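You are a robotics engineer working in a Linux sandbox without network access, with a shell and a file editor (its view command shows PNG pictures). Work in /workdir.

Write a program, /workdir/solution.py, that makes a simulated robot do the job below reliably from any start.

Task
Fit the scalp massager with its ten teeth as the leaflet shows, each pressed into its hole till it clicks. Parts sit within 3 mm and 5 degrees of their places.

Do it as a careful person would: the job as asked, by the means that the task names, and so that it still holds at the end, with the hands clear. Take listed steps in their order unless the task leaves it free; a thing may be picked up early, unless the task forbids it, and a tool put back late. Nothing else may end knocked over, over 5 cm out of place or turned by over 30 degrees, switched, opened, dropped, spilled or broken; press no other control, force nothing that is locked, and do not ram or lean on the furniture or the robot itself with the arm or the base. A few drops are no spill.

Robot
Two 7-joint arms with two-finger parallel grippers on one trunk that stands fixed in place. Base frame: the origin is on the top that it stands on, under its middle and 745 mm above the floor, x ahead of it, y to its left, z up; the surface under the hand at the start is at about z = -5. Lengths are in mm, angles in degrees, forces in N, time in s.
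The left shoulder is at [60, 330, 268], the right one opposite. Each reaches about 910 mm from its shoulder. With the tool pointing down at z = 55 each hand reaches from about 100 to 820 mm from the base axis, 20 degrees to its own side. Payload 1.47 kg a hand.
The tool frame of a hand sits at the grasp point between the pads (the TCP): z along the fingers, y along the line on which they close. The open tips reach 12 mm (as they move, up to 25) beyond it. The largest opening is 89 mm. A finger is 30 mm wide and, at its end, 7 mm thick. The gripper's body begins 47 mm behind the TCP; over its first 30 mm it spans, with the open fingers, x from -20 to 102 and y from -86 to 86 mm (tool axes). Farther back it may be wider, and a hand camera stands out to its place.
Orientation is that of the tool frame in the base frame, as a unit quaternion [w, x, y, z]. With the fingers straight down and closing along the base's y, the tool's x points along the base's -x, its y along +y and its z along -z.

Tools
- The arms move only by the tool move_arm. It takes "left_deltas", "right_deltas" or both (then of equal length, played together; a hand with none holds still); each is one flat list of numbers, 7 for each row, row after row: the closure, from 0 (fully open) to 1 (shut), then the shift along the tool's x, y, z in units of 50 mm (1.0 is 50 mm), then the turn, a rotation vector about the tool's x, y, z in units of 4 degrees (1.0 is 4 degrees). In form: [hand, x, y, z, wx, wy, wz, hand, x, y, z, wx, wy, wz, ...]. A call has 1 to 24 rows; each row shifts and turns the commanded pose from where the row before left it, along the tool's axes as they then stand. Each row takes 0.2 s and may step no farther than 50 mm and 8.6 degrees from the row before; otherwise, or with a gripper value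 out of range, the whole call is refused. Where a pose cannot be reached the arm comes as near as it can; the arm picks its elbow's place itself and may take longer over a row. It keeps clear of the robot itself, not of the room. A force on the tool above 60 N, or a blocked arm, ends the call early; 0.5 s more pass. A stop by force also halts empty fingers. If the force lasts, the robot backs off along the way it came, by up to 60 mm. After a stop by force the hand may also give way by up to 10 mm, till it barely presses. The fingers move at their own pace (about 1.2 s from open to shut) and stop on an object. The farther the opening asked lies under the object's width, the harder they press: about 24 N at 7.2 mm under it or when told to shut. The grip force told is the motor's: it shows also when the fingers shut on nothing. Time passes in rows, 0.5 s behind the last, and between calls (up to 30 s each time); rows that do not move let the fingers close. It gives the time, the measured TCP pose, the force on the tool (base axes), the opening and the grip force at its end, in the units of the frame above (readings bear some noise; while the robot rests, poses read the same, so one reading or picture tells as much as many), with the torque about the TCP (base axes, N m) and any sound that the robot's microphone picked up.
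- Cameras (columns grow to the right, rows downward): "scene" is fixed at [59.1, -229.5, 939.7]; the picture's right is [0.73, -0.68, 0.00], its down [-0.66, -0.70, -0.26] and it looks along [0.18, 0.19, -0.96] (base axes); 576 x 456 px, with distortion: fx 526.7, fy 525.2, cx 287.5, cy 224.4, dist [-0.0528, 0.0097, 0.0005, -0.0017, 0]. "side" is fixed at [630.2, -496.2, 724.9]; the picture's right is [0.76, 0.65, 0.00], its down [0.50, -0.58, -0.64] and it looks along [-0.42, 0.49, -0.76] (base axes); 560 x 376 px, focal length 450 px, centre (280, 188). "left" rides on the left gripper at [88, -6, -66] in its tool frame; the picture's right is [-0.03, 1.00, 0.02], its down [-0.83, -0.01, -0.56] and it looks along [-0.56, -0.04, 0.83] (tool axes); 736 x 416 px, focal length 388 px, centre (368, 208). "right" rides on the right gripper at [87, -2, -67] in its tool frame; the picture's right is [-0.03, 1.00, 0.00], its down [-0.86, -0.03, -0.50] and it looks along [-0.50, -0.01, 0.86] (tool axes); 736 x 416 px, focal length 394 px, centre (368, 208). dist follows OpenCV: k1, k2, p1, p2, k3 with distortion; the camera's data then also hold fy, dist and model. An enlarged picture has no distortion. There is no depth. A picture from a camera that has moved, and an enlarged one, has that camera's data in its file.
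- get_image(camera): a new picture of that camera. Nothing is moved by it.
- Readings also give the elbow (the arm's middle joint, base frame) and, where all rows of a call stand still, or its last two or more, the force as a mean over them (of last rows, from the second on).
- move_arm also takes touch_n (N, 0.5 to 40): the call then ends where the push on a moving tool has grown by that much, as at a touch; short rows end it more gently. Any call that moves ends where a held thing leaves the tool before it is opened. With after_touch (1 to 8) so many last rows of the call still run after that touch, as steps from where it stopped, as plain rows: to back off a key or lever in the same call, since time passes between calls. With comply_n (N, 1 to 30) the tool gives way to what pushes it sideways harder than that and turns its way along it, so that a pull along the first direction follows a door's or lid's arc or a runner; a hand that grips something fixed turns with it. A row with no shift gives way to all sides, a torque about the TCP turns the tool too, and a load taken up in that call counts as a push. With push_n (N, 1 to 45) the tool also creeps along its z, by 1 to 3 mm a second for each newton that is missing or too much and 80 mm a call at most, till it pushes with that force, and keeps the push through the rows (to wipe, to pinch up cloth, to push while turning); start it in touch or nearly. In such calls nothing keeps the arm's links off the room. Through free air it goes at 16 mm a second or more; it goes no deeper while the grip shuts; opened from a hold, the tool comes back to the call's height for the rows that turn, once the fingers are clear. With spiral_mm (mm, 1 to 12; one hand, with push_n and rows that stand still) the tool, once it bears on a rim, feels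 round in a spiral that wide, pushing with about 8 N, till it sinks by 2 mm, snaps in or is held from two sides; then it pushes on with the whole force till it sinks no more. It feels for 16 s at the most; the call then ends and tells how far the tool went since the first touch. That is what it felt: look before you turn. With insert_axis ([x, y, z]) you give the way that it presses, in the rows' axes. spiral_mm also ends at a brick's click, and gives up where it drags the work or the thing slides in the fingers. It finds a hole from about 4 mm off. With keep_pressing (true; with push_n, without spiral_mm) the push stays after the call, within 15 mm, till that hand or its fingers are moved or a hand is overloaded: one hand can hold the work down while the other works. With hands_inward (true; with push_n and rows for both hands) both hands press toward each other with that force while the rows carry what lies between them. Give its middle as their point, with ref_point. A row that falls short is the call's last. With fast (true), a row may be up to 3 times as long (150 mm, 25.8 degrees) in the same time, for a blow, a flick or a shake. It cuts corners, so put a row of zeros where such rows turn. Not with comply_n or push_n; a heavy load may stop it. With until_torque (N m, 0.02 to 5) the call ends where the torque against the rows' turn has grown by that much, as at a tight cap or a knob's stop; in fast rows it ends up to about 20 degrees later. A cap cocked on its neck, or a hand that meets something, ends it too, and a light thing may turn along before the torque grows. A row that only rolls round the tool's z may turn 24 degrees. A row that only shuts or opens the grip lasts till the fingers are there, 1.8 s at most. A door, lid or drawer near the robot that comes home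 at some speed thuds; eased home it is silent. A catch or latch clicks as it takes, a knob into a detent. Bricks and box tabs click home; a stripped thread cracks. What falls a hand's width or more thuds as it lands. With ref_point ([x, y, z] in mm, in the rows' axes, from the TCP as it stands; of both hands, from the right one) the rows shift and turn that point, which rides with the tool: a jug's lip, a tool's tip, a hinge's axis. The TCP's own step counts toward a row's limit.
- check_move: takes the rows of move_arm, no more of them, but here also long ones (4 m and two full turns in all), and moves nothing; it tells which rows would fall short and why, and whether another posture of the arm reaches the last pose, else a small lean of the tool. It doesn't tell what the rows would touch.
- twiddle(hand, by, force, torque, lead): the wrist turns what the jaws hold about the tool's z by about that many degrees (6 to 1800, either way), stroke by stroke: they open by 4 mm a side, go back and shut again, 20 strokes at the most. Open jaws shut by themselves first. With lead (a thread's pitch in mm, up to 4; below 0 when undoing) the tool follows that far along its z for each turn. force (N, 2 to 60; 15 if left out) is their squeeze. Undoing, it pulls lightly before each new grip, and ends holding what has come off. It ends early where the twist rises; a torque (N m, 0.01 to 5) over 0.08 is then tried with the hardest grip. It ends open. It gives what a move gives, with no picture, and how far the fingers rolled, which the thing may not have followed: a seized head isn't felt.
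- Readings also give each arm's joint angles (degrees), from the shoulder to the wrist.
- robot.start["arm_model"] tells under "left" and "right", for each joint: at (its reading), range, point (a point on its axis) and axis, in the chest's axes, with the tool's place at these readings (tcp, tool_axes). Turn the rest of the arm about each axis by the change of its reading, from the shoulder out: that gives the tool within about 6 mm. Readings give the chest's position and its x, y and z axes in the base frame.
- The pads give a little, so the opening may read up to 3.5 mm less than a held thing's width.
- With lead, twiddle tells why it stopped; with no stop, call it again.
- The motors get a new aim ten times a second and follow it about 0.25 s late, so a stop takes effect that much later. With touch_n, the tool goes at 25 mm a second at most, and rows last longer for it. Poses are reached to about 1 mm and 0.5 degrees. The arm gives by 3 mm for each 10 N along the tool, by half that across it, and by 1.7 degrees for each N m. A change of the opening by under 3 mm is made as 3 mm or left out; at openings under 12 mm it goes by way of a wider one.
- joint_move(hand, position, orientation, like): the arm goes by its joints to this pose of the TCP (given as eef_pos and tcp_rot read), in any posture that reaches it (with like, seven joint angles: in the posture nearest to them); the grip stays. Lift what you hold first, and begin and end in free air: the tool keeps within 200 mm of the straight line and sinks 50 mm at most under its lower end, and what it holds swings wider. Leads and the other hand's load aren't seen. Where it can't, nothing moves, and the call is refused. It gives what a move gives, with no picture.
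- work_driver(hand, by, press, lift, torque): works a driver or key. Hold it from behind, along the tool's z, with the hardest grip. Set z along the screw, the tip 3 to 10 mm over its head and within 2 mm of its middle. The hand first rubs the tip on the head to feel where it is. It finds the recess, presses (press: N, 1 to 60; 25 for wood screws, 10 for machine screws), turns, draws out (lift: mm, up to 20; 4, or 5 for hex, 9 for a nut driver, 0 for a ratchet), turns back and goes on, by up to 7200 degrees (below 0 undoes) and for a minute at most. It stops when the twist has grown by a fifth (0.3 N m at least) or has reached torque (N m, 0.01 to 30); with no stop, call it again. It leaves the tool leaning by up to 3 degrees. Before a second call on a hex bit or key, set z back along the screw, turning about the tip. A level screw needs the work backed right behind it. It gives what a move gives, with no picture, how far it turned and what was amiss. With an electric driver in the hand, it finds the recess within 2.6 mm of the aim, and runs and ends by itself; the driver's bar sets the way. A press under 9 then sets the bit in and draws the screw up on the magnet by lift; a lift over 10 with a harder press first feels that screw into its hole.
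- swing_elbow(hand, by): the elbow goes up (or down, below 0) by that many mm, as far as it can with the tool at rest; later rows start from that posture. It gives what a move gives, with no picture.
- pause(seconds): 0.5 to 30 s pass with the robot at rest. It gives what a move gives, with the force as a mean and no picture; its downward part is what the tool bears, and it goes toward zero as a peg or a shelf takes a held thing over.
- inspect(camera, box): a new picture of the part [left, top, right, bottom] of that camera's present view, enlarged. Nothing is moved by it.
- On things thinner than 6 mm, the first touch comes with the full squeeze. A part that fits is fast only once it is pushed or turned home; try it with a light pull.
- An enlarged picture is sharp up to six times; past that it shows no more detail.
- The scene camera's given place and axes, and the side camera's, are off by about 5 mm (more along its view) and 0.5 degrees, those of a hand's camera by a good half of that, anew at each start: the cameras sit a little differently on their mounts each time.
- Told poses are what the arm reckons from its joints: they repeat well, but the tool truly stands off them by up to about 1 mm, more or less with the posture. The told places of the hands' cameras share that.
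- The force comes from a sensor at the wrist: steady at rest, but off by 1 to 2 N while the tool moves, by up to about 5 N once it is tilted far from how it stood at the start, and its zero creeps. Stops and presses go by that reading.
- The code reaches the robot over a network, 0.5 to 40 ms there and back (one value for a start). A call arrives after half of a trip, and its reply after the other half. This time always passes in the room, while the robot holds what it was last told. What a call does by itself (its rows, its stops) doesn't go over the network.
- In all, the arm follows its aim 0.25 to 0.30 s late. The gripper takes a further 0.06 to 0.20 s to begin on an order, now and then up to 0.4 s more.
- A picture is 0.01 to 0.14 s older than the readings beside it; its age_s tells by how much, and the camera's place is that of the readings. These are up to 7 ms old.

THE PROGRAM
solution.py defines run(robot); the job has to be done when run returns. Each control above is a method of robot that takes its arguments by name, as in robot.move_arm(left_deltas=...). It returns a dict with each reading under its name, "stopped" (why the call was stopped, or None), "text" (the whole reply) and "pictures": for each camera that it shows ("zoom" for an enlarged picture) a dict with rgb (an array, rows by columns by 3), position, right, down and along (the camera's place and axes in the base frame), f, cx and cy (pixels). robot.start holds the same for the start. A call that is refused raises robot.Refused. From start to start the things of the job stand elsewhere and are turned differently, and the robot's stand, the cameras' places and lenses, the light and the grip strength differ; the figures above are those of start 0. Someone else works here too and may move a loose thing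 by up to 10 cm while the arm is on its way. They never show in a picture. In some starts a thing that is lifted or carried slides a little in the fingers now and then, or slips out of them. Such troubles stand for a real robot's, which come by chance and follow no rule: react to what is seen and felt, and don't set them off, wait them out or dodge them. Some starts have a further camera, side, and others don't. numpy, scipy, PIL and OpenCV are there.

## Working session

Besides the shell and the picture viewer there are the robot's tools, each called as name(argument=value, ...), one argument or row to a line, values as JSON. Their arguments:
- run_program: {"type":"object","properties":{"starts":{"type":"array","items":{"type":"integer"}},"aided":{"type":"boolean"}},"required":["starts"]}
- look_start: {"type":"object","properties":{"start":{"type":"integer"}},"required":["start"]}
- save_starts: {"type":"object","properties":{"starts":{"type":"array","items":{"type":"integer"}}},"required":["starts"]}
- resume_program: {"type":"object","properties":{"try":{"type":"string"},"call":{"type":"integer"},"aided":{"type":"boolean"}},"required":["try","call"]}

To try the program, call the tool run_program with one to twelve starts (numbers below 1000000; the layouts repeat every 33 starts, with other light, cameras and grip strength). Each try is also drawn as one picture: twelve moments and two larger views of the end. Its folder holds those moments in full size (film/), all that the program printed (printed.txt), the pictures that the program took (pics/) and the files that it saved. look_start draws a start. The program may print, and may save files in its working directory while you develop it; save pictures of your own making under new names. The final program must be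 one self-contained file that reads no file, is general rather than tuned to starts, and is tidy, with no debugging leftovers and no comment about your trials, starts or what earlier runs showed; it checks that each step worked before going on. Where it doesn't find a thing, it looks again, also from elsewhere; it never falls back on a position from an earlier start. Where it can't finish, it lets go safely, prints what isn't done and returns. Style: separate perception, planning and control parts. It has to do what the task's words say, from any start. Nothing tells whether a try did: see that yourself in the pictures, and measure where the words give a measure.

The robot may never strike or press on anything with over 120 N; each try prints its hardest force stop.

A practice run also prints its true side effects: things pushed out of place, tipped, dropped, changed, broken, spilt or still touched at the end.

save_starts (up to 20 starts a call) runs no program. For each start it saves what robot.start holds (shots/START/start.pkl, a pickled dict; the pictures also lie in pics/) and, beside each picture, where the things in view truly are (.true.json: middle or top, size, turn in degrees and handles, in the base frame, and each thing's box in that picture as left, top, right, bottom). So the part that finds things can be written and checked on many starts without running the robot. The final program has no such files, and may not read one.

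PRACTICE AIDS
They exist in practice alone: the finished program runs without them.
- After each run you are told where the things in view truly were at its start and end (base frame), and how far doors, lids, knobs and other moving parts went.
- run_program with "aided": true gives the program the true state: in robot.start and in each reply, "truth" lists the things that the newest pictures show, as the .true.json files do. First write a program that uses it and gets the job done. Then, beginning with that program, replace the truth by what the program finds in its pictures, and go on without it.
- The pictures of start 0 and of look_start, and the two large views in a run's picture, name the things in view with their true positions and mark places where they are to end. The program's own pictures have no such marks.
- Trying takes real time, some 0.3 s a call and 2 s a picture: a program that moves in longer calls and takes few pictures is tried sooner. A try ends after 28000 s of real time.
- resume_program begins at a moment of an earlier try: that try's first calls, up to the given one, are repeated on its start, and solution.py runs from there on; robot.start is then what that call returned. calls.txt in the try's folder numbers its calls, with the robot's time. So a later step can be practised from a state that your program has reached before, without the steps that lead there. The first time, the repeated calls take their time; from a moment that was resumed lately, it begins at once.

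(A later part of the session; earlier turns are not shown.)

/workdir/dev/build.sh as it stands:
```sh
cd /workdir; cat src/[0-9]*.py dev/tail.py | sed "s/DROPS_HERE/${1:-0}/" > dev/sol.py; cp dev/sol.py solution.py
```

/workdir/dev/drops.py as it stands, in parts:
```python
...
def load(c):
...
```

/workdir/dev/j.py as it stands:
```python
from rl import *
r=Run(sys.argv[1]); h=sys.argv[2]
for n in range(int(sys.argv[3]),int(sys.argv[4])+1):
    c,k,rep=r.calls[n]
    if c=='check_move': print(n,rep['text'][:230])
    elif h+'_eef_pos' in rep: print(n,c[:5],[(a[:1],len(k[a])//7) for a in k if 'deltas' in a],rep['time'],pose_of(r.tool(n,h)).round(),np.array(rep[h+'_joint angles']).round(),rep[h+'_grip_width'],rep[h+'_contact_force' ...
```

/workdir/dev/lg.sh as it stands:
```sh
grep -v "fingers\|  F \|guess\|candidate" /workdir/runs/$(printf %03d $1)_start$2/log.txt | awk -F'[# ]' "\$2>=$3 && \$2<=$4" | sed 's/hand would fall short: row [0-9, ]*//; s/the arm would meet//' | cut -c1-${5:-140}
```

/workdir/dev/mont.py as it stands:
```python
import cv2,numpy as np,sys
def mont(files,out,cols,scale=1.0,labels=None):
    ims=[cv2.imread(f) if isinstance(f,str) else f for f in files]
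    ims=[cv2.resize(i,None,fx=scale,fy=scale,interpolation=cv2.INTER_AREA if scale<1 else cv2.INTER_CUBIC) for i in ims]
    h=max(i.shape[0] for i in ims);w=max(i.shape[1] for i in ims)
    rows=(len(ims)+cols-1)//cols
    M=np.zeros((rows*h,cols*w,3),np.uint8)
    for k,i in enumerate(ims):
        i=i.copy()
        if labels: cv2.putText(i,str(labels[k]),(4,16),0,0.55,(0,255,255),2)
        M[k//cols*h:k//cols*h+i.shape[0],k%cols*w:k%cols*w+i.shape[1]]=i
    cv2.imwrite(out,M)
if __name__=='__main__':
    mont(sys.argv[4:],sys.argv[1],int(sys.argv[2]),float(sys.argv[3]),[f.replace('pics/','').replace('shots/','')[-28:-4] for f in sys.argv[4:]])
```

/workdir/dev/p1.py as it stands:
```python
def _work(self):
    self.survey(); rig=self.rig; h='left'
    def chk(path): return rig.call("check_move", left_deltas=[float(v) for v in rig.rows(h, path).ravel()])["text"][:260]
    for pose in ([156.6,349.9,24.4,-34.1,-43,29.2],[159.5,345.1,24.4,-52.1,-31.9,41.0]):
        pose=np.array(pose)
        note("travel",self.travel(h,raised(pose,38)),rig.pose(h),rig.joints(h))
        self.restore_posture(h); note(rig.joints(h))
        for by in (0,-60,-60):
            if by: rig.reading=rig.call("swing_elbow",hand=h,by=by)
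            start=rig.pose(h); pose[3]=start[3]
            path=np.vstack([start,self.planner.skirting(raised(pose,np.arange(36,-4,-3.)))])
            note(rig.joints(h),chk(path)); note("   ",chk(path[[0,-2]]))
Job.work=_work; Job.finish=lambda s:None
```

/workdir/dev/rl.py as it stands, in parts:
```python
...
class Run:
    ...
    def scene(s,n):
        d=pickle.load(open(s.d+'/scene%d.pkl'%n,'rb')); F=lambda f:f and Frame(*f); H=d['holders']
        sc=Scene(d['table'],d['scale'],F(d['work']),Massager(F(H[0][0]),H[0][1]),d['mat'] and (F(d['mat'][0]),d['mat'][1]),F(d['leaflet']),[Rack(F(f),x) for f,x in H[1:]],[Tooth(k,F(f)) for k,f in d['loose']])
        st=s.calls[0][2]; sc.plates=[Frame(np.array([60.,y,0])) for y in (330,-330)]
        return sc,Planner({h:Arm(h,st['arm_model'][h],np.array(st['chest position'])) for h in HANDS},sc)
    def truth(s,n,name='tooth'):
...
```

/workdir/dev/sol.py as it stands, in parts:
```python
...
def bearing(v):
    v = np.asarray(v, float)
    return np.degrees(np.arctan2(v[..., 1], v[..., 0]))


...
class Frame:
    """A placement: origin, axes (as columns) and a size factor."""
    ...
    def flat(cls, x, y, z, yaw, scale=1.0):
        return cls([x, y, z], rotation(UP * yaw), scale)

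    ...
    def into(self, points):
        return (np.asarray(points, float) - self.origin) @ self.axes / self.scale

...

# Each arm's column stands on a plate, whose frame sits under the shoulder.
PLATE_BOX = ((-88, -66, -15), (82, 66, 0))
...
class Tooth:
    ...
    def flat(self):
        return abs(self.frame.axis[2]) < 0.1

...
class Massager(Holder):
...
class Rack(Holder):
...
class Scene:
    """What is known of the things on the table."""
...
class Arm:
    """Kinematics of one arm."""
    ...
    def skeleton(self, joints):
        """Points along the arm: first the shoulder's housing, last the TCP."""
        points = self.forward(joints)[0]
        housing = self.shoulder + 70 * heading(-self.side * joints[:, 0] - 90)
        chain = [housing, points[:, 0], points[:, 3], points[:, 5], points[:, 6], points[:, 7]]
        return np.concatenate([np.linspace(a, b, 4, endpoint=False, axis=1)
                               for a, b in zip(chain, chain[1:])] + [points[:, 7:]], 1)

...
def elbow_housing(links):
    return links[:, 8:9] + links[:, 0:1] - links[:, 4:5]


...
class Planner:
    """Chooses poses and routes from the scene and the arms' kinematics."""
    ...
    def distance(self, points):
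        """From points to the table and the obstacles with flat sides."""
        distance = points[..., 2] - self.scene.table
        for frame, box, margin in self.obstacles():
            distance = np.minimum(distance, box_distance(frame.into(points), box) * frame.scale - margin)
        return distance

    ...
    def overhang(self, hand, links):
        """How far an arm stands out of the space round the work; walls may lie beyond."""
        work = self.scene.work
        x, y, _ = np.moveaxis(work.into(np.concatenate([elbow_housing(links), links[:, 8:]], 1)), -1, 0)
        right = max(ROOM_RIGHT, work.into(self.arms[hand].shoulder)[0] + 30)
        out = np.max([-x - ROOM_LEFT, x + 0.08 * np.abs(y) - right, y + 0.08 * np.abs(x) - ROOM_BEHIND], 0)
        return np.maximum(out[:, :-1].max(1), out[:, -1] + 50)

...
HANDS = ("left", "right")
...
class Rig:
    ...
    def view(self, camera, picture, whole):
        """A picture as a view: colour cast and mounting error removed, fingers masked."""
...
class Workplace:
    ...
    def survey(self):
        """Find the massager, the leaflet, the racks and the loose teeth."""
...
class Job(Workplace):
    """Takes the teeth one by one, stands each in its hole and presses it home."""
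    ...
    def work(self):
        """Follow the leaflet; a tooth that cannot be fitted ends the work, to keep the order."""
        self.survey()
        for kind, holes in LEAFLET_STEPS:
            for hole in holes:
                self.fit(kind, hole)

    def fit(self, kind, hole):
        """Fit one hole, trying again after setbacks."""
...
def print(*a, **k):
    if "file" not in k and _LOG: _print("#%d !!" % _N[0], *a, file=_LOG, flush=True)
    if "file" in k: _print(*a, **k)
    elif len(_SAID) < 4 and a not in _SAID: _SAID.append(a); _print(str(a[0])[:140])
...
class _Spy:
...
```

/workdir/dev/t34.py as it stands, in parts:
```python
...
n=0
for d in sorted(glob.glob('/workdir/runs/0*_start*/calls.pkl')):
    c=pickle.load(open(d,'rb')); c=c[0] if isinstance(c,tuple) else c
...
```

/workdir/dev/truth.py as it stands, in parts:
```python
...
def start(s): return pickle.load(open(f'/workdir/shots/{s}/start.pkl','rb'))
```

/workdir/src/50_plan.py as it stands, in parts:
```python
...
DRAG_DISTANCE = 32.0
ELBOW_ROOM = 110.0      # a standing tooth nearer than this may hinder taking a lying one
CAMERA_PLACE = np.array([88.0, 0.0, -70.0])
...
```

```bash
cd /workdir/dev && cat > mkprobe.py <<'E'
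import sys,pickle,os
d=pickle.load(open(sys.argv[1],'rb'))
st=pickle.load(open(os.path.dirname(sys.argv[1])+'/calls.pkl','rb'))[0][0][2]
s=open('/workdir/dev/sol.py').read()+'''
_D,_MODEL=_pickle.loads(%r)
def _survey(self):
    for c,p in self.rig.robot.start["pictures"].items(): self.rig.view(c,p,True)
    F=lambda f:f and Frame(*f); d=_D; H=d['holders']; sc=self.scene
    sc.table,sc.scale,sc.work,sc.massager,sc.mat,sc.leaflet=d['table'],d['scale'],F(d['work']),Massager(F(H[0][0]),H[0][1]),d['mat'] and (F(d['mat'][0]),d['mat'][1]),F(d['leaflet'])
    sc.racks,sc.loose=[Rack(F(f),x) for f,x in H[1:]],[Tooth(k,F(f)) for k,f in d['loose']]
    self.clicked=set(H[0][1])
Job.survey=_survey
_spyinit=_Spy.__init__
def _spyinit2(s,r):
    _spyinit(s,r)
    s.start={**r.pause(seconds=0.5),"arm_model":_MODEL,"pictures":{c:r.get_image(camera=c)["pictures"][c] for c in ("left","right","scene")}}
_Spy.__init__=_spyinit2
'''%pickle.dumps((d,st['arm_model']))+open(sys.argv[2]).read()
open('/workdir/solution.py','w').write(s)
E
grep -n "refind(massager)" ../src/70_job.py; sh build.sh; python3 mkprobe.py ../runs/025_start50/scene255.pkl p1.py
```

```text
764:            self.refind(massager)
780:            self.refind(massager)
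```

resume_program(
  try="025_start50",
  call=199,
  aided=true,
)

```text
start 50: the program ran to its end; ended at 321 s after 28 calls; force stops 0; side effects: none; picture: runs/028_start50/film.png
truly, at the start (base frame, mm): long wooden tooth middle [173.0, -108.0, 30.0], turned 43.0 degrees; medium wooden tooth middle [174.0, 322.0, 26.0], turned -21.0 degrees; short wooden tooth middle [271.0, 332.0, -1.0], turned 70.0 degrees; medium wooden tooth middle [188.0, 279.0, 26.0], turned 8.0 degrees; long wooden tooth middle [219.0, 312.0, 30.0], turned -138.0 degrees; long wooden tooth middle [234.0, 269.0, 30.0], turned -57.0 degrees; medium wooden tooth middle [143.0, -143.0, 26.0], turned -90.0 degrees; short wooden tooth middle [147.0, 344.0, -1.0], turned 168.0 degrees; medium wooden tooth middle [127.0, -100.0, 26.0], turned -118.0 degrees; long wooden tooth middle [265.0, 302.0, 30.0], turned 117.0 degrees; leaflet middle [410.0, -7.0, 135.0], turned -93.0 degrees; muslin middle [306.0, 570.0, 15.0], its own corners [[370.0, 499.0, -6.0], [372.0, 614.0, -5.0], [269.0, 632.0, -6.0], [244.0, 456.0, -6.0]], 21% lying open; wooden massager back middle [172.0, 64.0, 6.0], turned -101.0 degrees; green rubber mat middle [172.0, 63.0, -4.0], turned -101.0 degrees; tooth rack middle [124.0, -119.0, 3.0], turned -100.0 degrees; tooth rack middle [215.0, 293.0, 3.0], turned -102.0 degrees
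truly, at the end (base frame, mm): long wooden tooth middle [173.0, -108.0, 30.0], turned 43.0 degrees; medium wooden tooth middle [205.0, 327.0, 26.0], turned -21.0 degrees; short wooden tooth middle [190.0, 101.0, 24.0], turned -1.0 degrees; medium wooden tooth middle [220.0, 285.0, 26.0], turned 8.0 degrees; long wooden tooth middle [251.0, 318.0, 30.0], turned -137.0 degrees; long wooden tooth middle [266.0, 276.0, 30.0], turned -57.0 degrees; medium wooden tooth middle [143.0, -143.0, 26.0], turned -90.0 degrees; short wooden tooth middle [147.0, 344.0, -1.0], turned 168.0 degrees; medium wooden tooth middle [127.0, -100.0, 26.0], turned -118.0 degrees; long wooden tooth middle [297.0, 309.0, 30.0], turned 117.0 degrees; tooth rack middle [247.0, 299.0, 3.0], turned -102.0 degrees; muslin middle [306.0, 570.0, 15.0], its own corners [[370.0, 499.0, -6.0], [372.0, 614.0, -5.0], [269.0, 632.0, -6.0], [244.0, 456.0, -6.0]], 21% lying open; wooden massager back middle [171.0, 64.0, 6.0], turned -100.0 degrees; leaflet middle [410.0, -7.0, 135.0], turned -93.0 degrees; green rubber mat middle [172.0, 63.0, -4.0], turned -101.0 degrees; tooth rack middle [124.0, -119.0, 3.0], turned -100.0 degrees
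```

```bash
cd /workdir && cut -c1-330 runs/028_start50/log.txt
```

```text
#1   check left hand would fall short: row 11, 12 (row 11: the arm would meet the robot's body; short by 5.0 mm and 5.0 degrees; no clear posture reaches the las
#2   check left hand would fall short: row 11, 12 (row 11: the arm would meet the robot's body; short by 4.0 mm and 5.0 degrees; no clear posture reaches the las
#3   check left hand would fall short: row 13, 14 (row 13: the arm would meet the robot's body; short by 26.0 mm and 0.0 degrees; no clear posture reaches the la
#3 travel False [300.7 309.5 104.7 180.0 -0.344 11.9] [-16.9 -26.2 21.9 160.7 12.3 56.6 -5.9]
#4 posture left 20.9 2.1 0.408 [-0.3 -0.1 -0.1] 1.6
#4 [3.7 -24.6 0.4 161.0 1.5 55.6 3.0]
#5   check left hand would fall short: row 8, 9, 10, 11, 12, 13, 14 (row 8: the arm would meet the robot's body; short by 5.0 mm and 0.0 degrees; no clear postur
#5 [3.7 -24.6 0.4 161.0 1.5 55.6 3.0] left hand would fall short: row 8, 9, 10, 11, 12, 13, 14 (row 8: the arm would meet the robot's body; short by 5.0 mm and 0.0 degrees; no clear posture reaches the last pose from here; it does with the tool turned by [3.0, -11.0, 10.0] degrees about the base a
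#6   check left hand would fall short: row 1 (row 1: the arm would meet the robot's body; short by 6.0 mm and 2.0 degrees; no clear posture reaches the last pose
#6     left hand would fall short: row 1 (row 1: the arm would meet the robot's body; short by 6.0 mm and 2.0 degrees; no clear posture reaches the last pose from here; it does with the tool turned by [3.0, -11.0, 10.0] degrees about the base axes)
#8   check left hand would fall short: row 7, 8, 9, 10, 11, 12, 13, 14 (row 7: the arm would meet the robot's body; short by 3.0 mm and 0.0 degrees; no clear pos
#8 [-52.3 -43.0 58.0 158.5 37.5 67.4 -27.6] left hand would fall short: row 7, 8, 9, 10, 11, 12, 13, 14 (row 7: the arm would meet the robot's body; short by 3.0 mm and 0.0 degrees; no clear posture reaches the last pose from here; it does with the tool turned by [3.0, -11.0, 10.0] degrees about the bas
#9   check left hand would fall short: row 1 (row 1: the arm would meet the robot's body; short by 7.0 mm and 2.0 degrees; no clear posture reaches the last pose
#9     left hand would fall short: row 1 (row 1: the arm would meet the robot's body; short by 7.0 mm and 2.0 degrees; no clear posture reaches the last pose from here; it does with the tool turned by [3.0, -11.0, 10.0] degrees about the base axes)
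#11   check left hand would fall short: row 4, 7, 8, 9, 10, 11, 12, 13, 14 (row 4: the arm would meet the robot's body; short by 3.0 mm and 0.0 degrees; no clear 
#11 [-62.2 -56.3 66.3 156.9 47.8 77.3 -37.1] left hand would fall short: row 4, 7, 8, 9, 10, 11, 12, 13, 14 (row 4: the arm would meet the robot's body; short by 3.0 mm and 0.0 degrees; no clear posture reaches the last pose from here; it does with the tool turned by [3.0, -11.0, 10.0] degrees about the 
#12   check left hand would fall short: row 1 (row 1: the arm would meet the robot's body; short by 7.0 mm and 2.0 degrees; no clear posture reaches the last pose
#12     left hand would fall short: row 1 (row 1: the arm would meet the robot's body; short by 7.0 mm and 2.0 degrees; no clear posture reaches the last pose from here; it does with the tool turned by [3.0, -11.0, 10.0] degrees about the base axes)
#13   check left hand would fall short: row 9, 10 (row 9: the arm would meet the robot's body; short by 5.0 mm and 5.0 degrees; no clear posture reaches the last 
#14   check left hand would fall short: row 11, 12 (row 11: the arm would meet the robot's body; short by 26.0 mm and 0.0 degrees; no clear posture reaches the la
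#15   check left hand would fall short: row 11, 12 (row 11: the arm would meet the robot's body; short by 26.0 mm and 0.0 degrees; no clear posture reaches the la
#15 travel False [300.7 309.5 104.8 180.0 -0.344 11.9] [-62.2 -56.3 66.3 156.9 47.8 77.3 -37.1]
#16 posture left 66.2 45.8 0.408 [-0.4 0.4 0.2] 2.4
#16 [3.6 -24.7 0.4 161.0 1.4 55.7 2.9]
#17   check left hand would fall short: row 4, 5, 6, 7, 8, 9, 10, 11, 12, 13, 14 (row 4: the arm would meet the robot's body; short by 6.0 mm and 0.0 degrees; ano
#17 [3.6 -24.7 0.4 161.0 1.4 55.7 2.9] left hand would fall short: row 4, 5, 6, 7, 8, 9, 10, 11, 12, 13, 14 (row 4: the arm would meet the robot's body; short by 6.0 mm and 0.0 degrees; another posture of the arm reaches the last pose)
#18     every row is in reach
#20   check left hand would fall short: row 3, 4, 5, 6, 7, 8, 9, 10, 11, 12, 13, 14 (row 3: the arm would meet the robot's body; short by 6.0 mm and 0.0 degrees; 
#20 [-52.5 -42.9 58.1 158.4 37.4 67.4 -27.6] left hand would fall short: row 3, 4, 5, 6, 7, 8, 9, 10, 11, 12, 13, 14 (row 3: the arm would meet the robot's body; short by 6.0 mm and 0.0 degrees; another posture of the arm reaches the last pose)
#21   check left hand would fall short: row 1 (row 1: the arm would meet the robot's body; short by 5.0 mm and 1.0 degrees; no clear posture reaches the last pose
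#21     left hand would fall short: row 1 (row 1: the arm would meet the robot's body; short by 5.0 mm and 1.0 degrees; no clear posture reaches the last pose from here; it does with the tool turned by [10.0, -11.0, -1.0] degrees about the base axes)
#23   check left hand would fall short: row 3, 4, 5, 6, 7, 8, 9, 10, 11, 12, 13, 14 (row 3: the arm would meet the robot's body; short by 6.0 mm and 0.0 degrees; 
#23 [-62.2 -56.3 66.3 156.9 47.8 77.2 -37.2] left hand would fall short: row 3, 4, 5, 6, 7, 8, 9, 10, 11, 12, 13, 14 (row 3: the arm would meet the robot's body; short by 6.0 mm and 0.0 degrees; another posture of the arm reaches the last pose)
#24   check left hand would fall short: row 1 (row 1: the arm would meet the robot's body; short by 5.0 mm and 1.0 degrees; no clear posture reaches the last pose
#24     left hand would fall short: row 1 (row 1: the arm would meet the robot's body; short by 5.0 mm and 1.0 degrees; no clear posture reaches the last pose from here; it does with the tool turned by [10.0, -11.0, -1.0] degrees about the base axes)
#24 real 13.5 cpu 1.17
```

```bash
cd /workdir/dev && sed -i 's/^ELBOW_ROOM = 110.0 /ELBOW_ROOM = 125.0 /' ../src/50_plan.py && grep -n "^ELBOW_ROOM" ../src/50_plan.py && cat > p2.py <<'E'
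def _work(self):
    self.survey(); self.may_drag=False; self.fit("short",("near",3))
Job.work=_work
E
sh build.sh; python3 mkprobe.py ../runs/025_start50/scene255.pkl p2.py
```

```text
14:ELBOW_ROOM = 125.0      # a standing tooth nearer than this may hinder taking a lying one
```

resume_program(
  try="025_start50",
  call=199,
  aided=true,
)

```text
start 50: the program ran to its end; ended at 2667 s after 1596 calls; force stops 0; side effects: none; picture: runs/029_start50/film.png
truly, at the start (base frame, mm): long wooden tooth middle [173.0, -108.0, 30.0], turned 43.0 degrees; medium wooden tooth middle [174.0, 322.0, 26.0], turned -21.0 degrees; short wooden tooth middle [271.0, 332.0, -1.0], turned 70.0 degrees; medium wooden tooth middle [188.0, 279.0, 26.0], turned 8.0 degrees; long wooden tooth middle [219.0, 312.0, 30.0], turned -138.0 degrees; long wooden tooth middle [234.0, 269.0, 30.0], turned -57.0 degrees; medium wooden tooth middle [143.0, -143.0, 26.0], turned -90.0 degrees; short wooden tooth middle [147.0, 344.0, -1.0], turned 168.0 degrees; medium wooden tooth middle [127.0, -100.0, 26.0], turned -118.0 degrees; long wooden tooth middle [265.0, 302.0, 30.0], turned 117.0 degrees; leaflet middle [410.0, -7.0, 135.0], turned -93.0 degrees; muslin middle [306.0, 570.0, 15.0], its own corners [[370.0, 499.0, -6.0], [372.0, 614.0, -5.0], [269.0, 632.0, -6.0], [244.0, 456.0, -6.0]], 21% lying open; wooden massager back middle [172.0, 64.0, 6.0], turned -101.0 degrees; green rubber mat middle [172.0, 63.0, -4.0], turned -101.0 degrees; tooth rack middle [124.0, -119.0, 3.0], turned -100.0 degrees; tooth rack middle [215.0, 293.0, 3.0], turned -102.0 degrees
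truly, at the end (base frame, mm): long wooden tooth middle [173.0, -109.0, 30.0], turned 43.0 degrees; medium wooden tooth middle [17.0, -176.0, -1.0], turned -87.0 degrees; short wooden tooth middle [190.0, 101.0, 24.0], turned -1.0 degrees; medium wooden tooth middle [82.0, -92.0, 26.0], turned 42.0 degrees; long wooden tooth middle [268.0, 112.0, -1.0], turned -14.0 degrees; long wooden tooth middle [266.0, 280.0, 30.0], turned -58.0 degrees; medium wooden tooth middle [143.0, -143.0, 26.0], turned -91.0 degrees; short wooden tooth middle [145.0, 324.0, -1.0], turned 167.0 degrees; medium wooden tooth middle [127.0, -101.0, 26.0], turned -119.0 degrees; long wooden tooth middle [296.0, 313.0, 30.0], turned 120.0 degrees; leaflet middle [410.0, -7.0, 135.0], turned -93.0 degrees; yellow coarse sieve middle [94.0, 812.0, 7.0], turned -97.0 degrees; orange rice basket middle [130.0, 727.0, 13.0], turned -68.0 degrees; tooth rack middle [124.0, -120.0, 3.0], turned -100.0 degrees; green rubber mat middle [172.0, 63.0, -4.0], turned -101.0 degrees; wooden massager back middle [171.0, 64.0, 6.0], turned -100.0 degrees
At hole 3 of the near row: no short tooth is in reach.
At hole 3 of the near row: the right arm was stopped on its way (stopped in row 4 (right hand): the held thing left the tool; the commanded 
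At hole 3 of the near row: the tooth slipped out of the fingers.
At hole 3 of the near row: the right arm was stopped on its way (stopped in row 7 (right hand): the arm was blocked; the commanded pose is n
CRASH SystemExit('DEV limit')
```

```bash
cd /workdir/dev && ls -d ../runs/0{28,29,30}* 2>/dev/null; sh lg.sh 29 50 0 900 | grep -v "posture\|felt\|park\|elbow\|held\|sight\|confirm.* 0\.[0-5][0-9]* [0-9]*\]$\|Nudge left 1[345]" | cut -c1-130 | head -70
```

```text
../runs/028_start50
../runs/029_start50
#28 stuck 
#28 !! At hole 3 of the near row: no short tooth is in reach.
#28 option Pick right 17.4 [209.8 322.1 57.7 135.0 17.0 17.0] 24.0 [0 0 21.8] True
#48 grip 9.2 9.7 [-0.3 -0.1 -0.1] [0.382 0.108 0.713]
#49 option Option right 0.431 [88.1 -88.1 61.7 200.1 -8.0 22.1] None  
#59 option Pick right 17.1 [224.6 281.9 59.6 135.0 8.5 8.5] 24.0 [0 0 21.8] True
#66 grip 9.2 9.7 [-0.8 -0.3 0.1] [-0.165 0.381 -0.19]
#67 option Option right 1.5 [85.9 -91.3 61.8 170.1 1.9 11.6] None  
#78 depth 9.6 [0.041 0.948]
#80 option Pick left 17.0 [260.6 319.5 65.2 180.0 0 24.0] 24.0 [0 0 21.8] True
#87 grip 8.8 9.7 [0.2 -0.2 0.5] [0.213 0.397 -0.136]
#88 option Option left 0.792 [105.2 -127.8 68.2 215.0 -14.0 20.0] None  
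#90   stopped stopped in row 7 (right hand): the arm was blocked; the commanded pose is now the measured one
#90 !! At hole 3 of the near row: the right arm was stopped on its way (stopped in row 7 (right hand): the arm was blocked; the co
#90 option Option left 1.05 [107.0 -134.5 68.2 170.0 4.2 24.0] None  
#92   stopped stopped in row 2 (right hand): the arm was blocked (forearm on something outside); the commanded pose is now the mea
#92 !! At hole 3 of the near row: the right arm was stopped on its way (stopped in row 2 (right hand): the arm was blocked (forear
#92 option Option left 1.4 [105.2 -138.8 68.2 140.0 15.7 18.7] None  
#95   stopped stopped in row 2 (right hand): the arm was blocked (forearm on something outside); the commanded pose is now the mea
#95 !! At hole 3 of the near row: the right arm was stopped on its way (stopped in row 2 (right hand): the arm was blocked (forear
#95 option Option left 0.884 [103.5 -126.1 68.2 230.0 -18.7 15.7] None  
#118 depth 1.06 [-0.187 -0.588]
#125 depth 0.661 [0.207 -0.146]
#128 option Option left 3.5 [260.8 85.4 25.4 255.0 46.0 -12.4] None  
#140 option Nudge right 19.0 [161.5 379.0 18.6 -102.1 6.3 29.3] 0  
#148 lying [[145.7 344.7 -0.784] -102.2 0.883 61]
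#151 touch -0.967 [-0.2 0.1 0.5]
#153 nudged 1.2 [3.7 -24.4 -0.167] [8.9 -64.4 0] [0.1 0 -0.3]
#157 option Option left 0.782 [197.3 282.3 235.5 285.0 14.5 3.9] None  
#164 confirm [[143.8 325.1 -1.14] -103.2 0.817 147]
#164 option Nudge right 17.7 [154.0 308.2 24.1 8.8 51.4 8.0] 0  
#171   arms right
#171   arms right
#171   arms right
#171 option Nudge left 16.1 [154.0 308.2 24.1 8.8 51.4 8.0] 0  
#175 back out right [-42.8 108.9 -68.7 9.2 1.6 6.4]
#176 option Nudge right 17.7 [154.0 308.2 24.1 8.8 51.4 8.0] 0  
#176   arms right
#176   arms right
#176   arms right
#176 option Nudge left 16.1 [154.0 308.2 24.1 8.8 51.4 8.0] 0  
#181 back out right [-3.4 131.5 -24.9 18.5 0.392 2.6]
#182 option Nudge right 17.7 [154.0 308.2 24.1 8.8 51.4 8.0] 0  
#182   arms right
#182   arms right
#182   arms right
#182 option Nudge left 16.1 [154.0 308.2 24.1 8.8 51.4 8.0] 0  
#185 back out left [244.0 -10.3 0.068 -33.3 3.7 1.12]
#186 option Nudge right 17.7 [154.0 308.2 24.1 8.8 51.4 8.0] 0  
#189   arms right
#189   arms right
#189   arms right
#189 option Nudge left 16.1 [154.0 308.2 24.1 8.8 51.4 8.0] 0  
#192 back out left [133.6 -7.5 -1.07 -18.5 1.9 0.446]
#193 option Nudge right 17.7 [154.0 308.2 24.1 8.8 51.4 8.0] 0  
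#196   arms right
#196   arms right
#196   arms right
#196 option Nudge left 16.1 [154.0 308.2 24.1 8.8 51.4 8.0] 0  
#199 back out left [133.4 -7.8 -1 -18.7 1.6 0.576]
#200 option Nudge right 17.7 [154.0 308.2 24.1 8.8 51.4 8.0] 0  
#203   arms right
#203   arms right
#203   arms right
#203 option Nudge left 16.1 [154.0 308.2 24.1 8.8 51.4 8.0] 0  
#206 back out left [132.3 -7.7 -0.1 -18.4 2.0 0.881]
#207 option Nudge right 17.7 [154.0 308.2 24.1 8.8 51.4 8.0] 0  
#210   arms right
#210   arms right
#210   arms right
```

```bash
cd /workdir/dev && sh lg.sh 29 50 78 112 200 | grep -v "felt\|held\|sight" | cut -c1-150; python3 j.py 29_50 right 78 106 | cut -c1-170; python3 j.py 29_50 right 151 156 | cut -c1-170;  python3 - <<'E'
from rl import *
r=Run('29_50'); print(r.calls[153][2]['stopped'])
sc,P=Run('25_50').scene(255); print(sc.work.origin,sc.work.yaw)
for n in (79,90,92,95):
    q=np.array(r.calls[n][2]['right_joint angles']); L=P.arms['right'].skeleton(q[None]); print(n,r.calls[n][2]['right_elbow'],L[0,[8,12,16,20]],P.overhang('right',L),sc.work.into(L[0,[8,12,16,20]])[:,0],P.distance(L[0,8:]).min(), r.calls[n][2]['left_eef_pos'])
E
```

```text
#78 depth 9.6 [0.041 0.948]
#80 option Pick left 17.0 [260.6 319.5 65.2 180.0 0 24.0] 24.0 [0 0 21.8] True
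#87 grip 8.8 9.7 [0.2 -0.2 0.5] [0.213 0.397 -0.136]
#88 option Option left 0.792 [105.2 -127.8 68.2 215.0 -14.0 20.0] None  
#88 park right 8.6 0.005 [316.2 -374.9 350.0 -250.0]
#90   stopped stopped in row 7 (right hand): the arm was blocked; the commanded pose is now the measured one
#90 !! At hole 3 of the near row: the right arm was stopped on its way (stopped in row 7 (right hand): the arm was blocked; the commanded pose is now 
#90 option Option left 1.05 [107.0 -134.5 68.2 170.0 4.2 24.0] None  
#90 park right 9.9 0.235 [304.4 -418.7 350.0 -260.0]
#92   stopped stopped in row 2 (right hand): the arm was blocked (forearm on something outside); the commanded pose is now the measured one
#92 !! At hole 3 of the near row: the right arm was stopped on its way (stopped in row 2 (right hand): the arm was blocked (forearm on something outsi
#92 option Option left 1.4 [105.2 -138.8 68.2 140.0 15.7 18.7] None  
#92 park right 9.5 0.711 [304.4 -418.7 350.0 -260.0]
#94 posture right -4.4 0.308 2.4 [-0.2 0 -0.1] 1.4
#95   stopped stopped in row 2 (right hand): the arm was blocked (forearm on something outside); the commanded pose is now the measured one
#95 !! At hole 3 of the near row: the right arm was stopped on its way (stopped in row 2 (right hand): the arm was blocked (forearm on something outsi
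#95 option Option left 0.884 [103.5 -126.1 68.2 230.0 -18.7 15.7] None  
#95 park right 5.4 0.004 [320.1 -329.8 350.0 -240.0]
#97 posture right -4.4 0.518 3.1 [-0.1 0 -0.1] 1.4
#99 posture right -5.2 0.545 2.1 [0.1 -0.1 0] 0.8
#101 posture right -5.1 0.198 0.522 [0 -0.1 -0.2] 0.9
#103 posture right -5.2 0.328 1.9 [-0.1 0.2 -0.4] 0.9
#105 posture right -5.9 0.565 2.4 [0 0.3 -0.1] 0.9
#109 posture left 43.0 9.8 1.8 [-0.2 -0.3 -0.2] 1.7
78 move_ [('r', 17)] 393.9 [ 86. -90.  58. 170.   2.  12.] [ 76. -25.   2. 173.  22.  35.  68.] 9.2 [-0.9, -0.1, 0.4] stopped in row 16 (r
79 move_ [('r', 1)] 395.4 [ 86. -90.  58. 170.   2.  12.] [ 76. -25.   1. 173.  23.  34.  68.] 14.8 [-0.7, 0.1, 0.1] 
80 move_ [('r', 4)] 396.8 [ 86. -91.  99. 170.   2.  12.] [ 73. -35.   3. 171.  19.  47.  72.] 14.8 [-0.6, -0.1, -0.4] 
81 every row is in reach
82 move_ [('l', 10)] 404.0 [ 86. -91.  99. 170.   2.  12.] [ 73. -35.   3. 171.  19.  47.  72.] 14.8 [-0.6, -0.1, -0.2] 
83 move_ [('l', 1)] 405.4 [ 86. -91.  99. 170.   2.  12.] [ 73. -35.   3. 171.  19.  47.  72.] 14.8 [-0.5, 0.1, -0.3] 
85 move_ [('l', 3)] 406.9 [ 86. -91.  99. 170.   2.  12.] [ 73. -35.   3. 171.  19.  47.  72.] 14.8 [-0.6, 0.1, 0.0] 
86 move_ [('l', 7)] 408.9 [ 86. -91.  99. 170.   2.  12.] [ 73. -35.   3. 171.  19.  47.  72.] 14.8 [-0.5, 0.1, 0.0] 
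87 move_ [('l', 1)] 410.2 [ 86. -91.  99. 170.   2.  12.] [ 73. -35.   3. 171.  19.  47.  72.] 14.8 [-0.5, 0.1, -0.2] 
88 move_ [('l', 4)] 411.6 [ 86. -91.  99. 170.   2.  12.] [ 73. -35.   3. 171.  19.  47.  72.] 14.8 [-0.6, 0.1, -0.3] 
89 every row is in reach
90 move_ [('r', 7)] 414.1 [ 172. -112.  200.  157.    1.    9.] [ 59. -43.  -3. 157.   7.  70.  77.] 14.8 [-0.9, 0.2, 0.0] stopped in row 7 (ri
91 every row is in reach
92 move_ [('r', 2)] 415.6 [ 188. -121.  208.  154.    1.    9.] [ 56. -42.  -4. 155.   5.  72.  78.] 14.8 [-0.8, 0.1, -0.2] stopped in row 2 (ri
93 every row is in reach
94 joint [] 417.0 [ 187. -121.  208.  154.    1.    9.] [ 54. -42.  -2. 155.   6.  72.  77.] 14.8 [-0.7, 0.1, 0.0] 
95 move_ [('r', 2)] 418.0 [ 210. -135.  218.  150.    1.    8.] [ 51. -42.  -4. 153.   4.  74.  77.] 14.8 [-0.9, 0.5, -0.2] stopped in row 2 (ri
96 every row is in reach
97 joint [] 419.4 [ 210. -135.  218.  150.    1.    8.] [ 50. -42.  -3. 153.   5.  74.  76.] 14.8 [-0.8, 0.2, -0.4] 
98 move_ [('r', 2)] 420.4 [ 232. -152.  234.  146.    0.    7.] [ 46. -42.  -4. 150.   3.  76.  76.] 14.8 [-0.9, 0.2, -0.1] 
99 joint [] 421.2 [ 232. -152.  234.  146.    1.    7.] [ 43. -42.  -2. 150.   4.  76.  75.] 14.8 [-0.8, 0.1, -0.1] 
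100 move_ [('r', 2)] 422.2 [ 257. -176.  254.  142.    0.    6.] [ 40. -42.  -4. 147.   1.  79.  75.] 14.8 [-1.0, 0.1, -0.1] 
101 joint [] 423.1 [ 257. -176.  254.  142.    0.    6.] [ 35. -42.  -0. 147.   4.  80.  72.] 14.8 [-0.9, 0.2, -0.1] 
102 move_ [('r', 3)] 424.2 [ 286. -216.  282.  135.    0.    4.] [ 30. -42.  -4. 143.  -0.  83.  72.] 14.8 [-1.0, 0.4, 0.0] 
103 joint [] 425.1 [ 286. -216.  282.  135.    0.    4.] [ 27. -42.  -1. 143.   1.  83.  70.] 14.8 [-0.7, 0.3, -0.2] 
104 move_ [('r', 2)] 426.0 [ 301. -248.  302.  131.    1.    3.] [ 23. -43.  -4. 140.  -1.  85.  70.] 14.8 [-1.0, 0.3, -0.2] 
105 joint [] 426.9 [ 301. -248.  302.  131.    1.    3.] [ 20. -42.  -2. 140.   0.  85.  68.] 14.8 [-1.1, 0.2, -0.2] 
106 move_ [('r', 4)] 428.2 [ 319. -332.  350.  120.    0.    0.] [ 12. -43.  -8. 132.  -5.  90.  66.] 14.8 [-1.0, 0.1, 0.1] 
151 move_ [('r', 14)] 490.8 [ 162.  380.   18. -102.    6.   29.] [62. 78. 33. 37. -3. 71. -6.] 0.0 [-0.2, 0.1, 0.5] stopped in row 13 (r
152 move_ [('r', 1)] 491.5 [ 162.  380.   18. -102.    6.   29.] [62. 78. 33. 37. -3. 71. -6.] 0.0 [0.0, 0.1, -0.1] 
153 move_ [('r', 22)] 496.5 [ 166.  355.   18. -102.    6.   29.] [55. 69. 34. 56. -2. 63. -7.] 0.0 [0.1, 0.0, -0.3] 
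154 move_ [('r', 1)] 497.2 [ 165.  355.   26. -102.    6.   29.] [55. 68. 34. 57. -2. 63. -7.] 0.0 [0.0, -0.1, -0.6] 
155 move_ [('r', 3)] 498.4 [ 163.  380.   26. -102.    6.   29.] [62. 77. 33. 38. -2. 72. -6.] 0.0 [0.0, 0.1, -0.5] 
156 move_ [('r', 4)] 499.7 [ 163.  380.   58. -102.    6.   29.] [62. 74. 33. 37. -2. 74. -5.] 0.0 [0.1, 0.3, -0.4] 
None
[171.4  65.7  13.7] -102.53063239715866
79 [40.1, -404.0, 555.9] [[  40.1 -404.4  555.6]
 [  97.3 -164.4  305.7]
 [ 117.   -96.2  205.1]
 [  86.   -90.3   58.7]] [-72.1] [487.4 240.7 169.8 170.8] 45.977565509093 [483.8, 404.7, 347.5]
90 [-20.0, -468.0, 519.0] [[ -19.9 -468.1  519.3]
 [ 167.6 -179.5  449.9]
 [ 196.1 -115.5  348.6]
 [ 171.9 -111.6  200.8]] [20.3] [562.6 240.1 171.5 173. ] 188.1207217230394 [259.6, 321.1, 87.8]
92 [-24.0, -462.9, 520.1] [[ -24.4 -463.4  520.4]
 [ 178.4 -183.6  458.1]
 [ 210.2 -122.7  355.9]
 [ 187.6 -120.8  207.8]] [20.] [559.  241.8 175.4 178.6] 195.19533172497756 [259.6, 321.0, 87.8]
95 [-36.0, -454.1, 521.0] [[ -35.9 -453.8  521.2]
 [ 193.7 -193.1  469.3]
 [ 231.2 -136.6  366.4]
 [ 209.8 -135.   218.2]] [20.4] [552.  247.8 184.5 187.6] 183.8813843614871 [259.5, 321.1, 87.8]
```

```bash
cd /workdir/runs/029_start50 && ls film | head -20; python3 - <<'E'
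import pickle
c=pickle.load(open('calls.pkl','rb'))[0]
for n in (90,92): print(c[n][2]['stopped']); print([l for l in c[n][2]['text'].split('\n') if not l.startswith(('left_','right_','chest','time'))][:3])
E
```

```text
00_310s.png
01_369s.png
02_457s.png
03_537s.png
04_660s.png
05_825s.png
06_1028s.png
07_1266s.png
08_1568s.png
09_1832s.png
10_2259s.png
11_2667s.png
stopped in row 7 (right hand): the arm was blocked; the commanded pose is now the measured one
["right joints allow a turn about the tool's z of: [160.0, -330.0]", 'the right forearm leant on something, up to 57 N', 'hardest press of base, trunk or arm so far: 56 N']
stopped in row 2 (right hand): the arm was blocked (forearm on something outside); the commanded pose is now the measured one
["right joints allow a turn about the tool's z of: [150.0, -330.0]", 'the right forearm leant on something, up to 61 N', 'hardest press of base, trunk or arm so far: 61 N']
```

View /workdir/runs/028_start50/film.png

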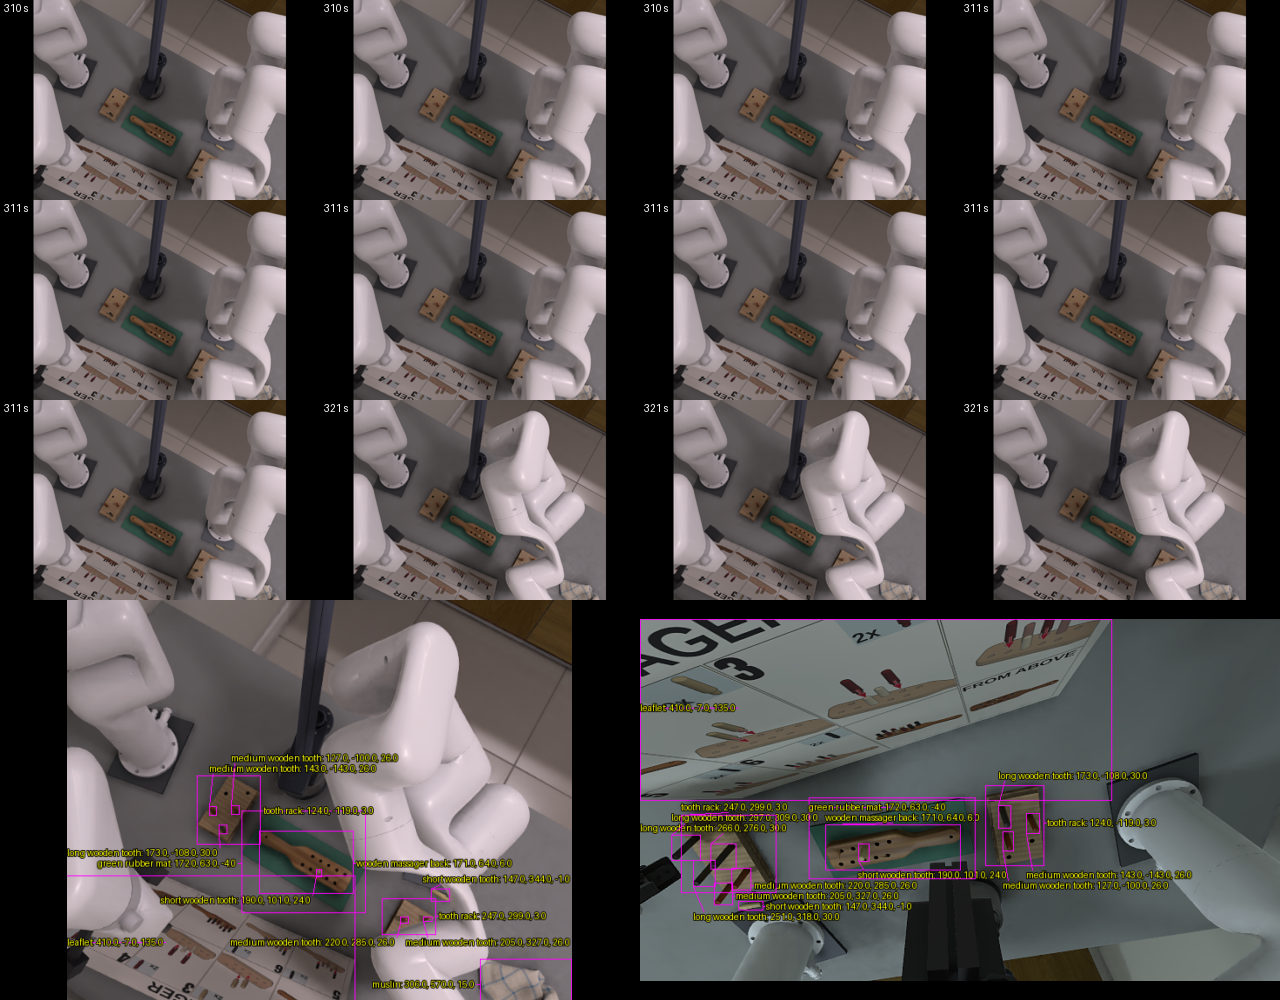

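```bash
cd /workdir/dev && cat > t35.py <<'E'
from rl import *
import re
for d in sorted(glob.glob('/workdir/runs/0'+sys.argv[1]+'_start*/calls.pkl')):
    c=pickle.load(open(d,'rb')); c=c[0] if isinstance(c,tuple) else c
    st=c[0][2]
    if 'arm_model' not in st: continue
    T=[t for x in c[:45] for t in x[2].get('truth') or []]
    R=sorted({tuple(t['centre']) for t in T if t['name']=='tooth rack'},key=lambda p:-p[1]); M=[t for t in T if 'massager' in t['name']]
    if not M or len(R)<2: 
        print(d.split('/')[3],[(n,l) for n,x in enumerate(c) for l in x[2].get('text','').split('\n') if 'leant' in l or 'struck' in l][:3]); continue
    sc=Scene(work=Frame.flat(*M[0]['centre'],bearing(np.subtract(R[-1],R[0]))),plates=[Frame([60,330,0])])
    P=Planner({h:Arm(h,st['arm_model'][h],np.array(st['chest position'])) for h in HANDS},sc)
    idx=[n for n,x in enumerate(c) if 'right_joint angles' in x[2]]
    L=P.arms['right'].skeleton(np.array([c[n][2]['right_joint angles'] for n in idx]))
    p=sc.work.into(np.concatenate([elbow_housing(L),L[:,8:]],1)); X=p[...,0].max(1); oh=P.overhang('right',L)
    hit=[(n,round(X[i]),round(p[i,p[i,:,0].argmax(),1]),round(oh[i]),l[4:18]+l[-6:]) for i,n in enumerate(idx) for l in c[n][2].get('text','').split('\n') if 'leant' in l or 'struck' in l]
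    if hit or X.max()>545: print(d.split('/')[3],'shoulder',round(sc.work.into(P.arms['right'].shoulder)[0]),'maxX',round(X.max()),'oh',round(oh.max()),hit[:3])
E
python3 t35.py '[012]*' 2>&1 | cut -c1-220
```

```text
011_start1 shoulder 320 maxX 571 oh 38 []
011_start2 shoulder 472 maxX 647 oh 93 [(21, 647, 131, 93, 'right upper aro 62 N')]
012_start1 shoulder 320 maxX 579 oh 15 []
012_start18 shoulder 497 maxX 613 oh 55 [(13, 613, -92, 55, 'right forearm o 12 N'), (15, 613, -92, 55, 'right forearm o 18 N'), (16, 613, -92, 55, 'right forearm o 19 N')]
012_start2 shoulder 472 maxX 635 oh 70 [(13, 635, 7, 70, 'right forearm o 91 N')]
012_start4 shoulder 449 maxX 569 oh 23 []
015_start1 shoulder 320 maxX 580 oh 16 []
015_start2 shoulder 472 maxX 600 oh 35 []
015_start4 shoulder 449 maxX 635 oh 80 [(277, 625, -110, 69, 'right forearm o 75 N'), (279, 632, -120, 77, 'right forearm o 54 N'), (281, 632, -122, 77, 'right forearm o 51 N')]
015_start7 shoulder 451 maxX 585 oh 36 [(224, 579, -164, 27, 'right forearm o 70 N'), (283, 579, -212, 31, 'right forearm o 47 N'), (328, 577, -267, 33, 'right forearm o 52 N')]
015_start8 shoulder 438 maxX 570 oh 15 []
016_start10 shoulder 343 maxX 550 oh 53 []
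016_start13 shoulder 480 maxX 579 oh 21 [(164, 566, -37, 4, 'right forearm o 20 N'), (165, 559, -57, -1, 'right forearm to 9 N'), (166, 576, -66, 16, 'right forearm o 23 N')]
016_start15 shoulder 524 maxX 561 oh 10 []
016_start27 shoulder 531 maxX 552 oh 1 []
016_start7 shoulder 450 maxX 547 oh 1 []
017_start13 shoulder 480 maxX 563 oh 8 []
017_start14 shoulder 462 maxX 606 oh 44 [(67, 606, -42, 44, 'right forearm o 73 N')]
017_start17 shoulder 409 maxX 557 oh -3 []
017_start18 shoulder 497 maxX 567 oh 4 []
017_start22 shoulder 492 maxX 548 oh 0 []
017_start4 shoulder 449 maxX 549 oh -1 []
018_start17 shoulder 409 maxX 559 oh 3 []
018_start4 shoulder 449 maxX 548 oh -3 []
021_start18 shoulder 497 maxX 563 oh 0 []
021_start19 shoulder 460 maxX 568 oh 17 []
021_start21 shoulder 457 maxX 561 oh 0 []
021_start23 shoulder 350 maxX 580 oh 18 []
021_start4 shoulder 449 maxX 546 oh -5 []
021_start50 shoulder 409 maxX 564 oh 7 []
024_start16 shoulder 500 maxX 551 oh 3 []
024_start17 shoulder 409 maxX 561 oh 5 []
024_start25 shoulder 365 maxX 608 oh 45 [(154, 608, 26, 45, 'right forearm  182 N'), (156, 572, -93, 15, 'right forearm o 13 N'), (157, 595, 36, 33, 'right forearm o 74 N')]
024_start26 shoulder 460 maxX 570 oh 19 []
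024_start28 shoulder 480 maxX 573 oh 22 []
024_start30 shoulder 473 maxX 560 oh 20 []
024_start50 shoulder 409 maxX 574 oh 13 []
025_start37 shoulder 449 maxX 552 oh 5 []
025_start41 shoulder 438 maxX 581 oh 43 []
025_start47 shoulder 462 maxX 560 oh 18 []
025_start50 shoulder 409 maxX 576 oh 14 []
025_start58 shoulder 365 maxX 572 oh 10 []
026_start51 shoulder 497 maxX 570 oh 6 []
026_start54 shoulder 457 maxX 565 oh 10 []
026_start56 shoulder 349 maxX 561 oh 0 []
029_start50 shoulder 409 maxX 582 oh 20 [(90, 582, 35, 20, 'right forearm o 57 N'), (92, 582, 28, 19, 'right forearm o 61 N'), (94, 582, 21, 18, 'right forearm o 14 N')]
```

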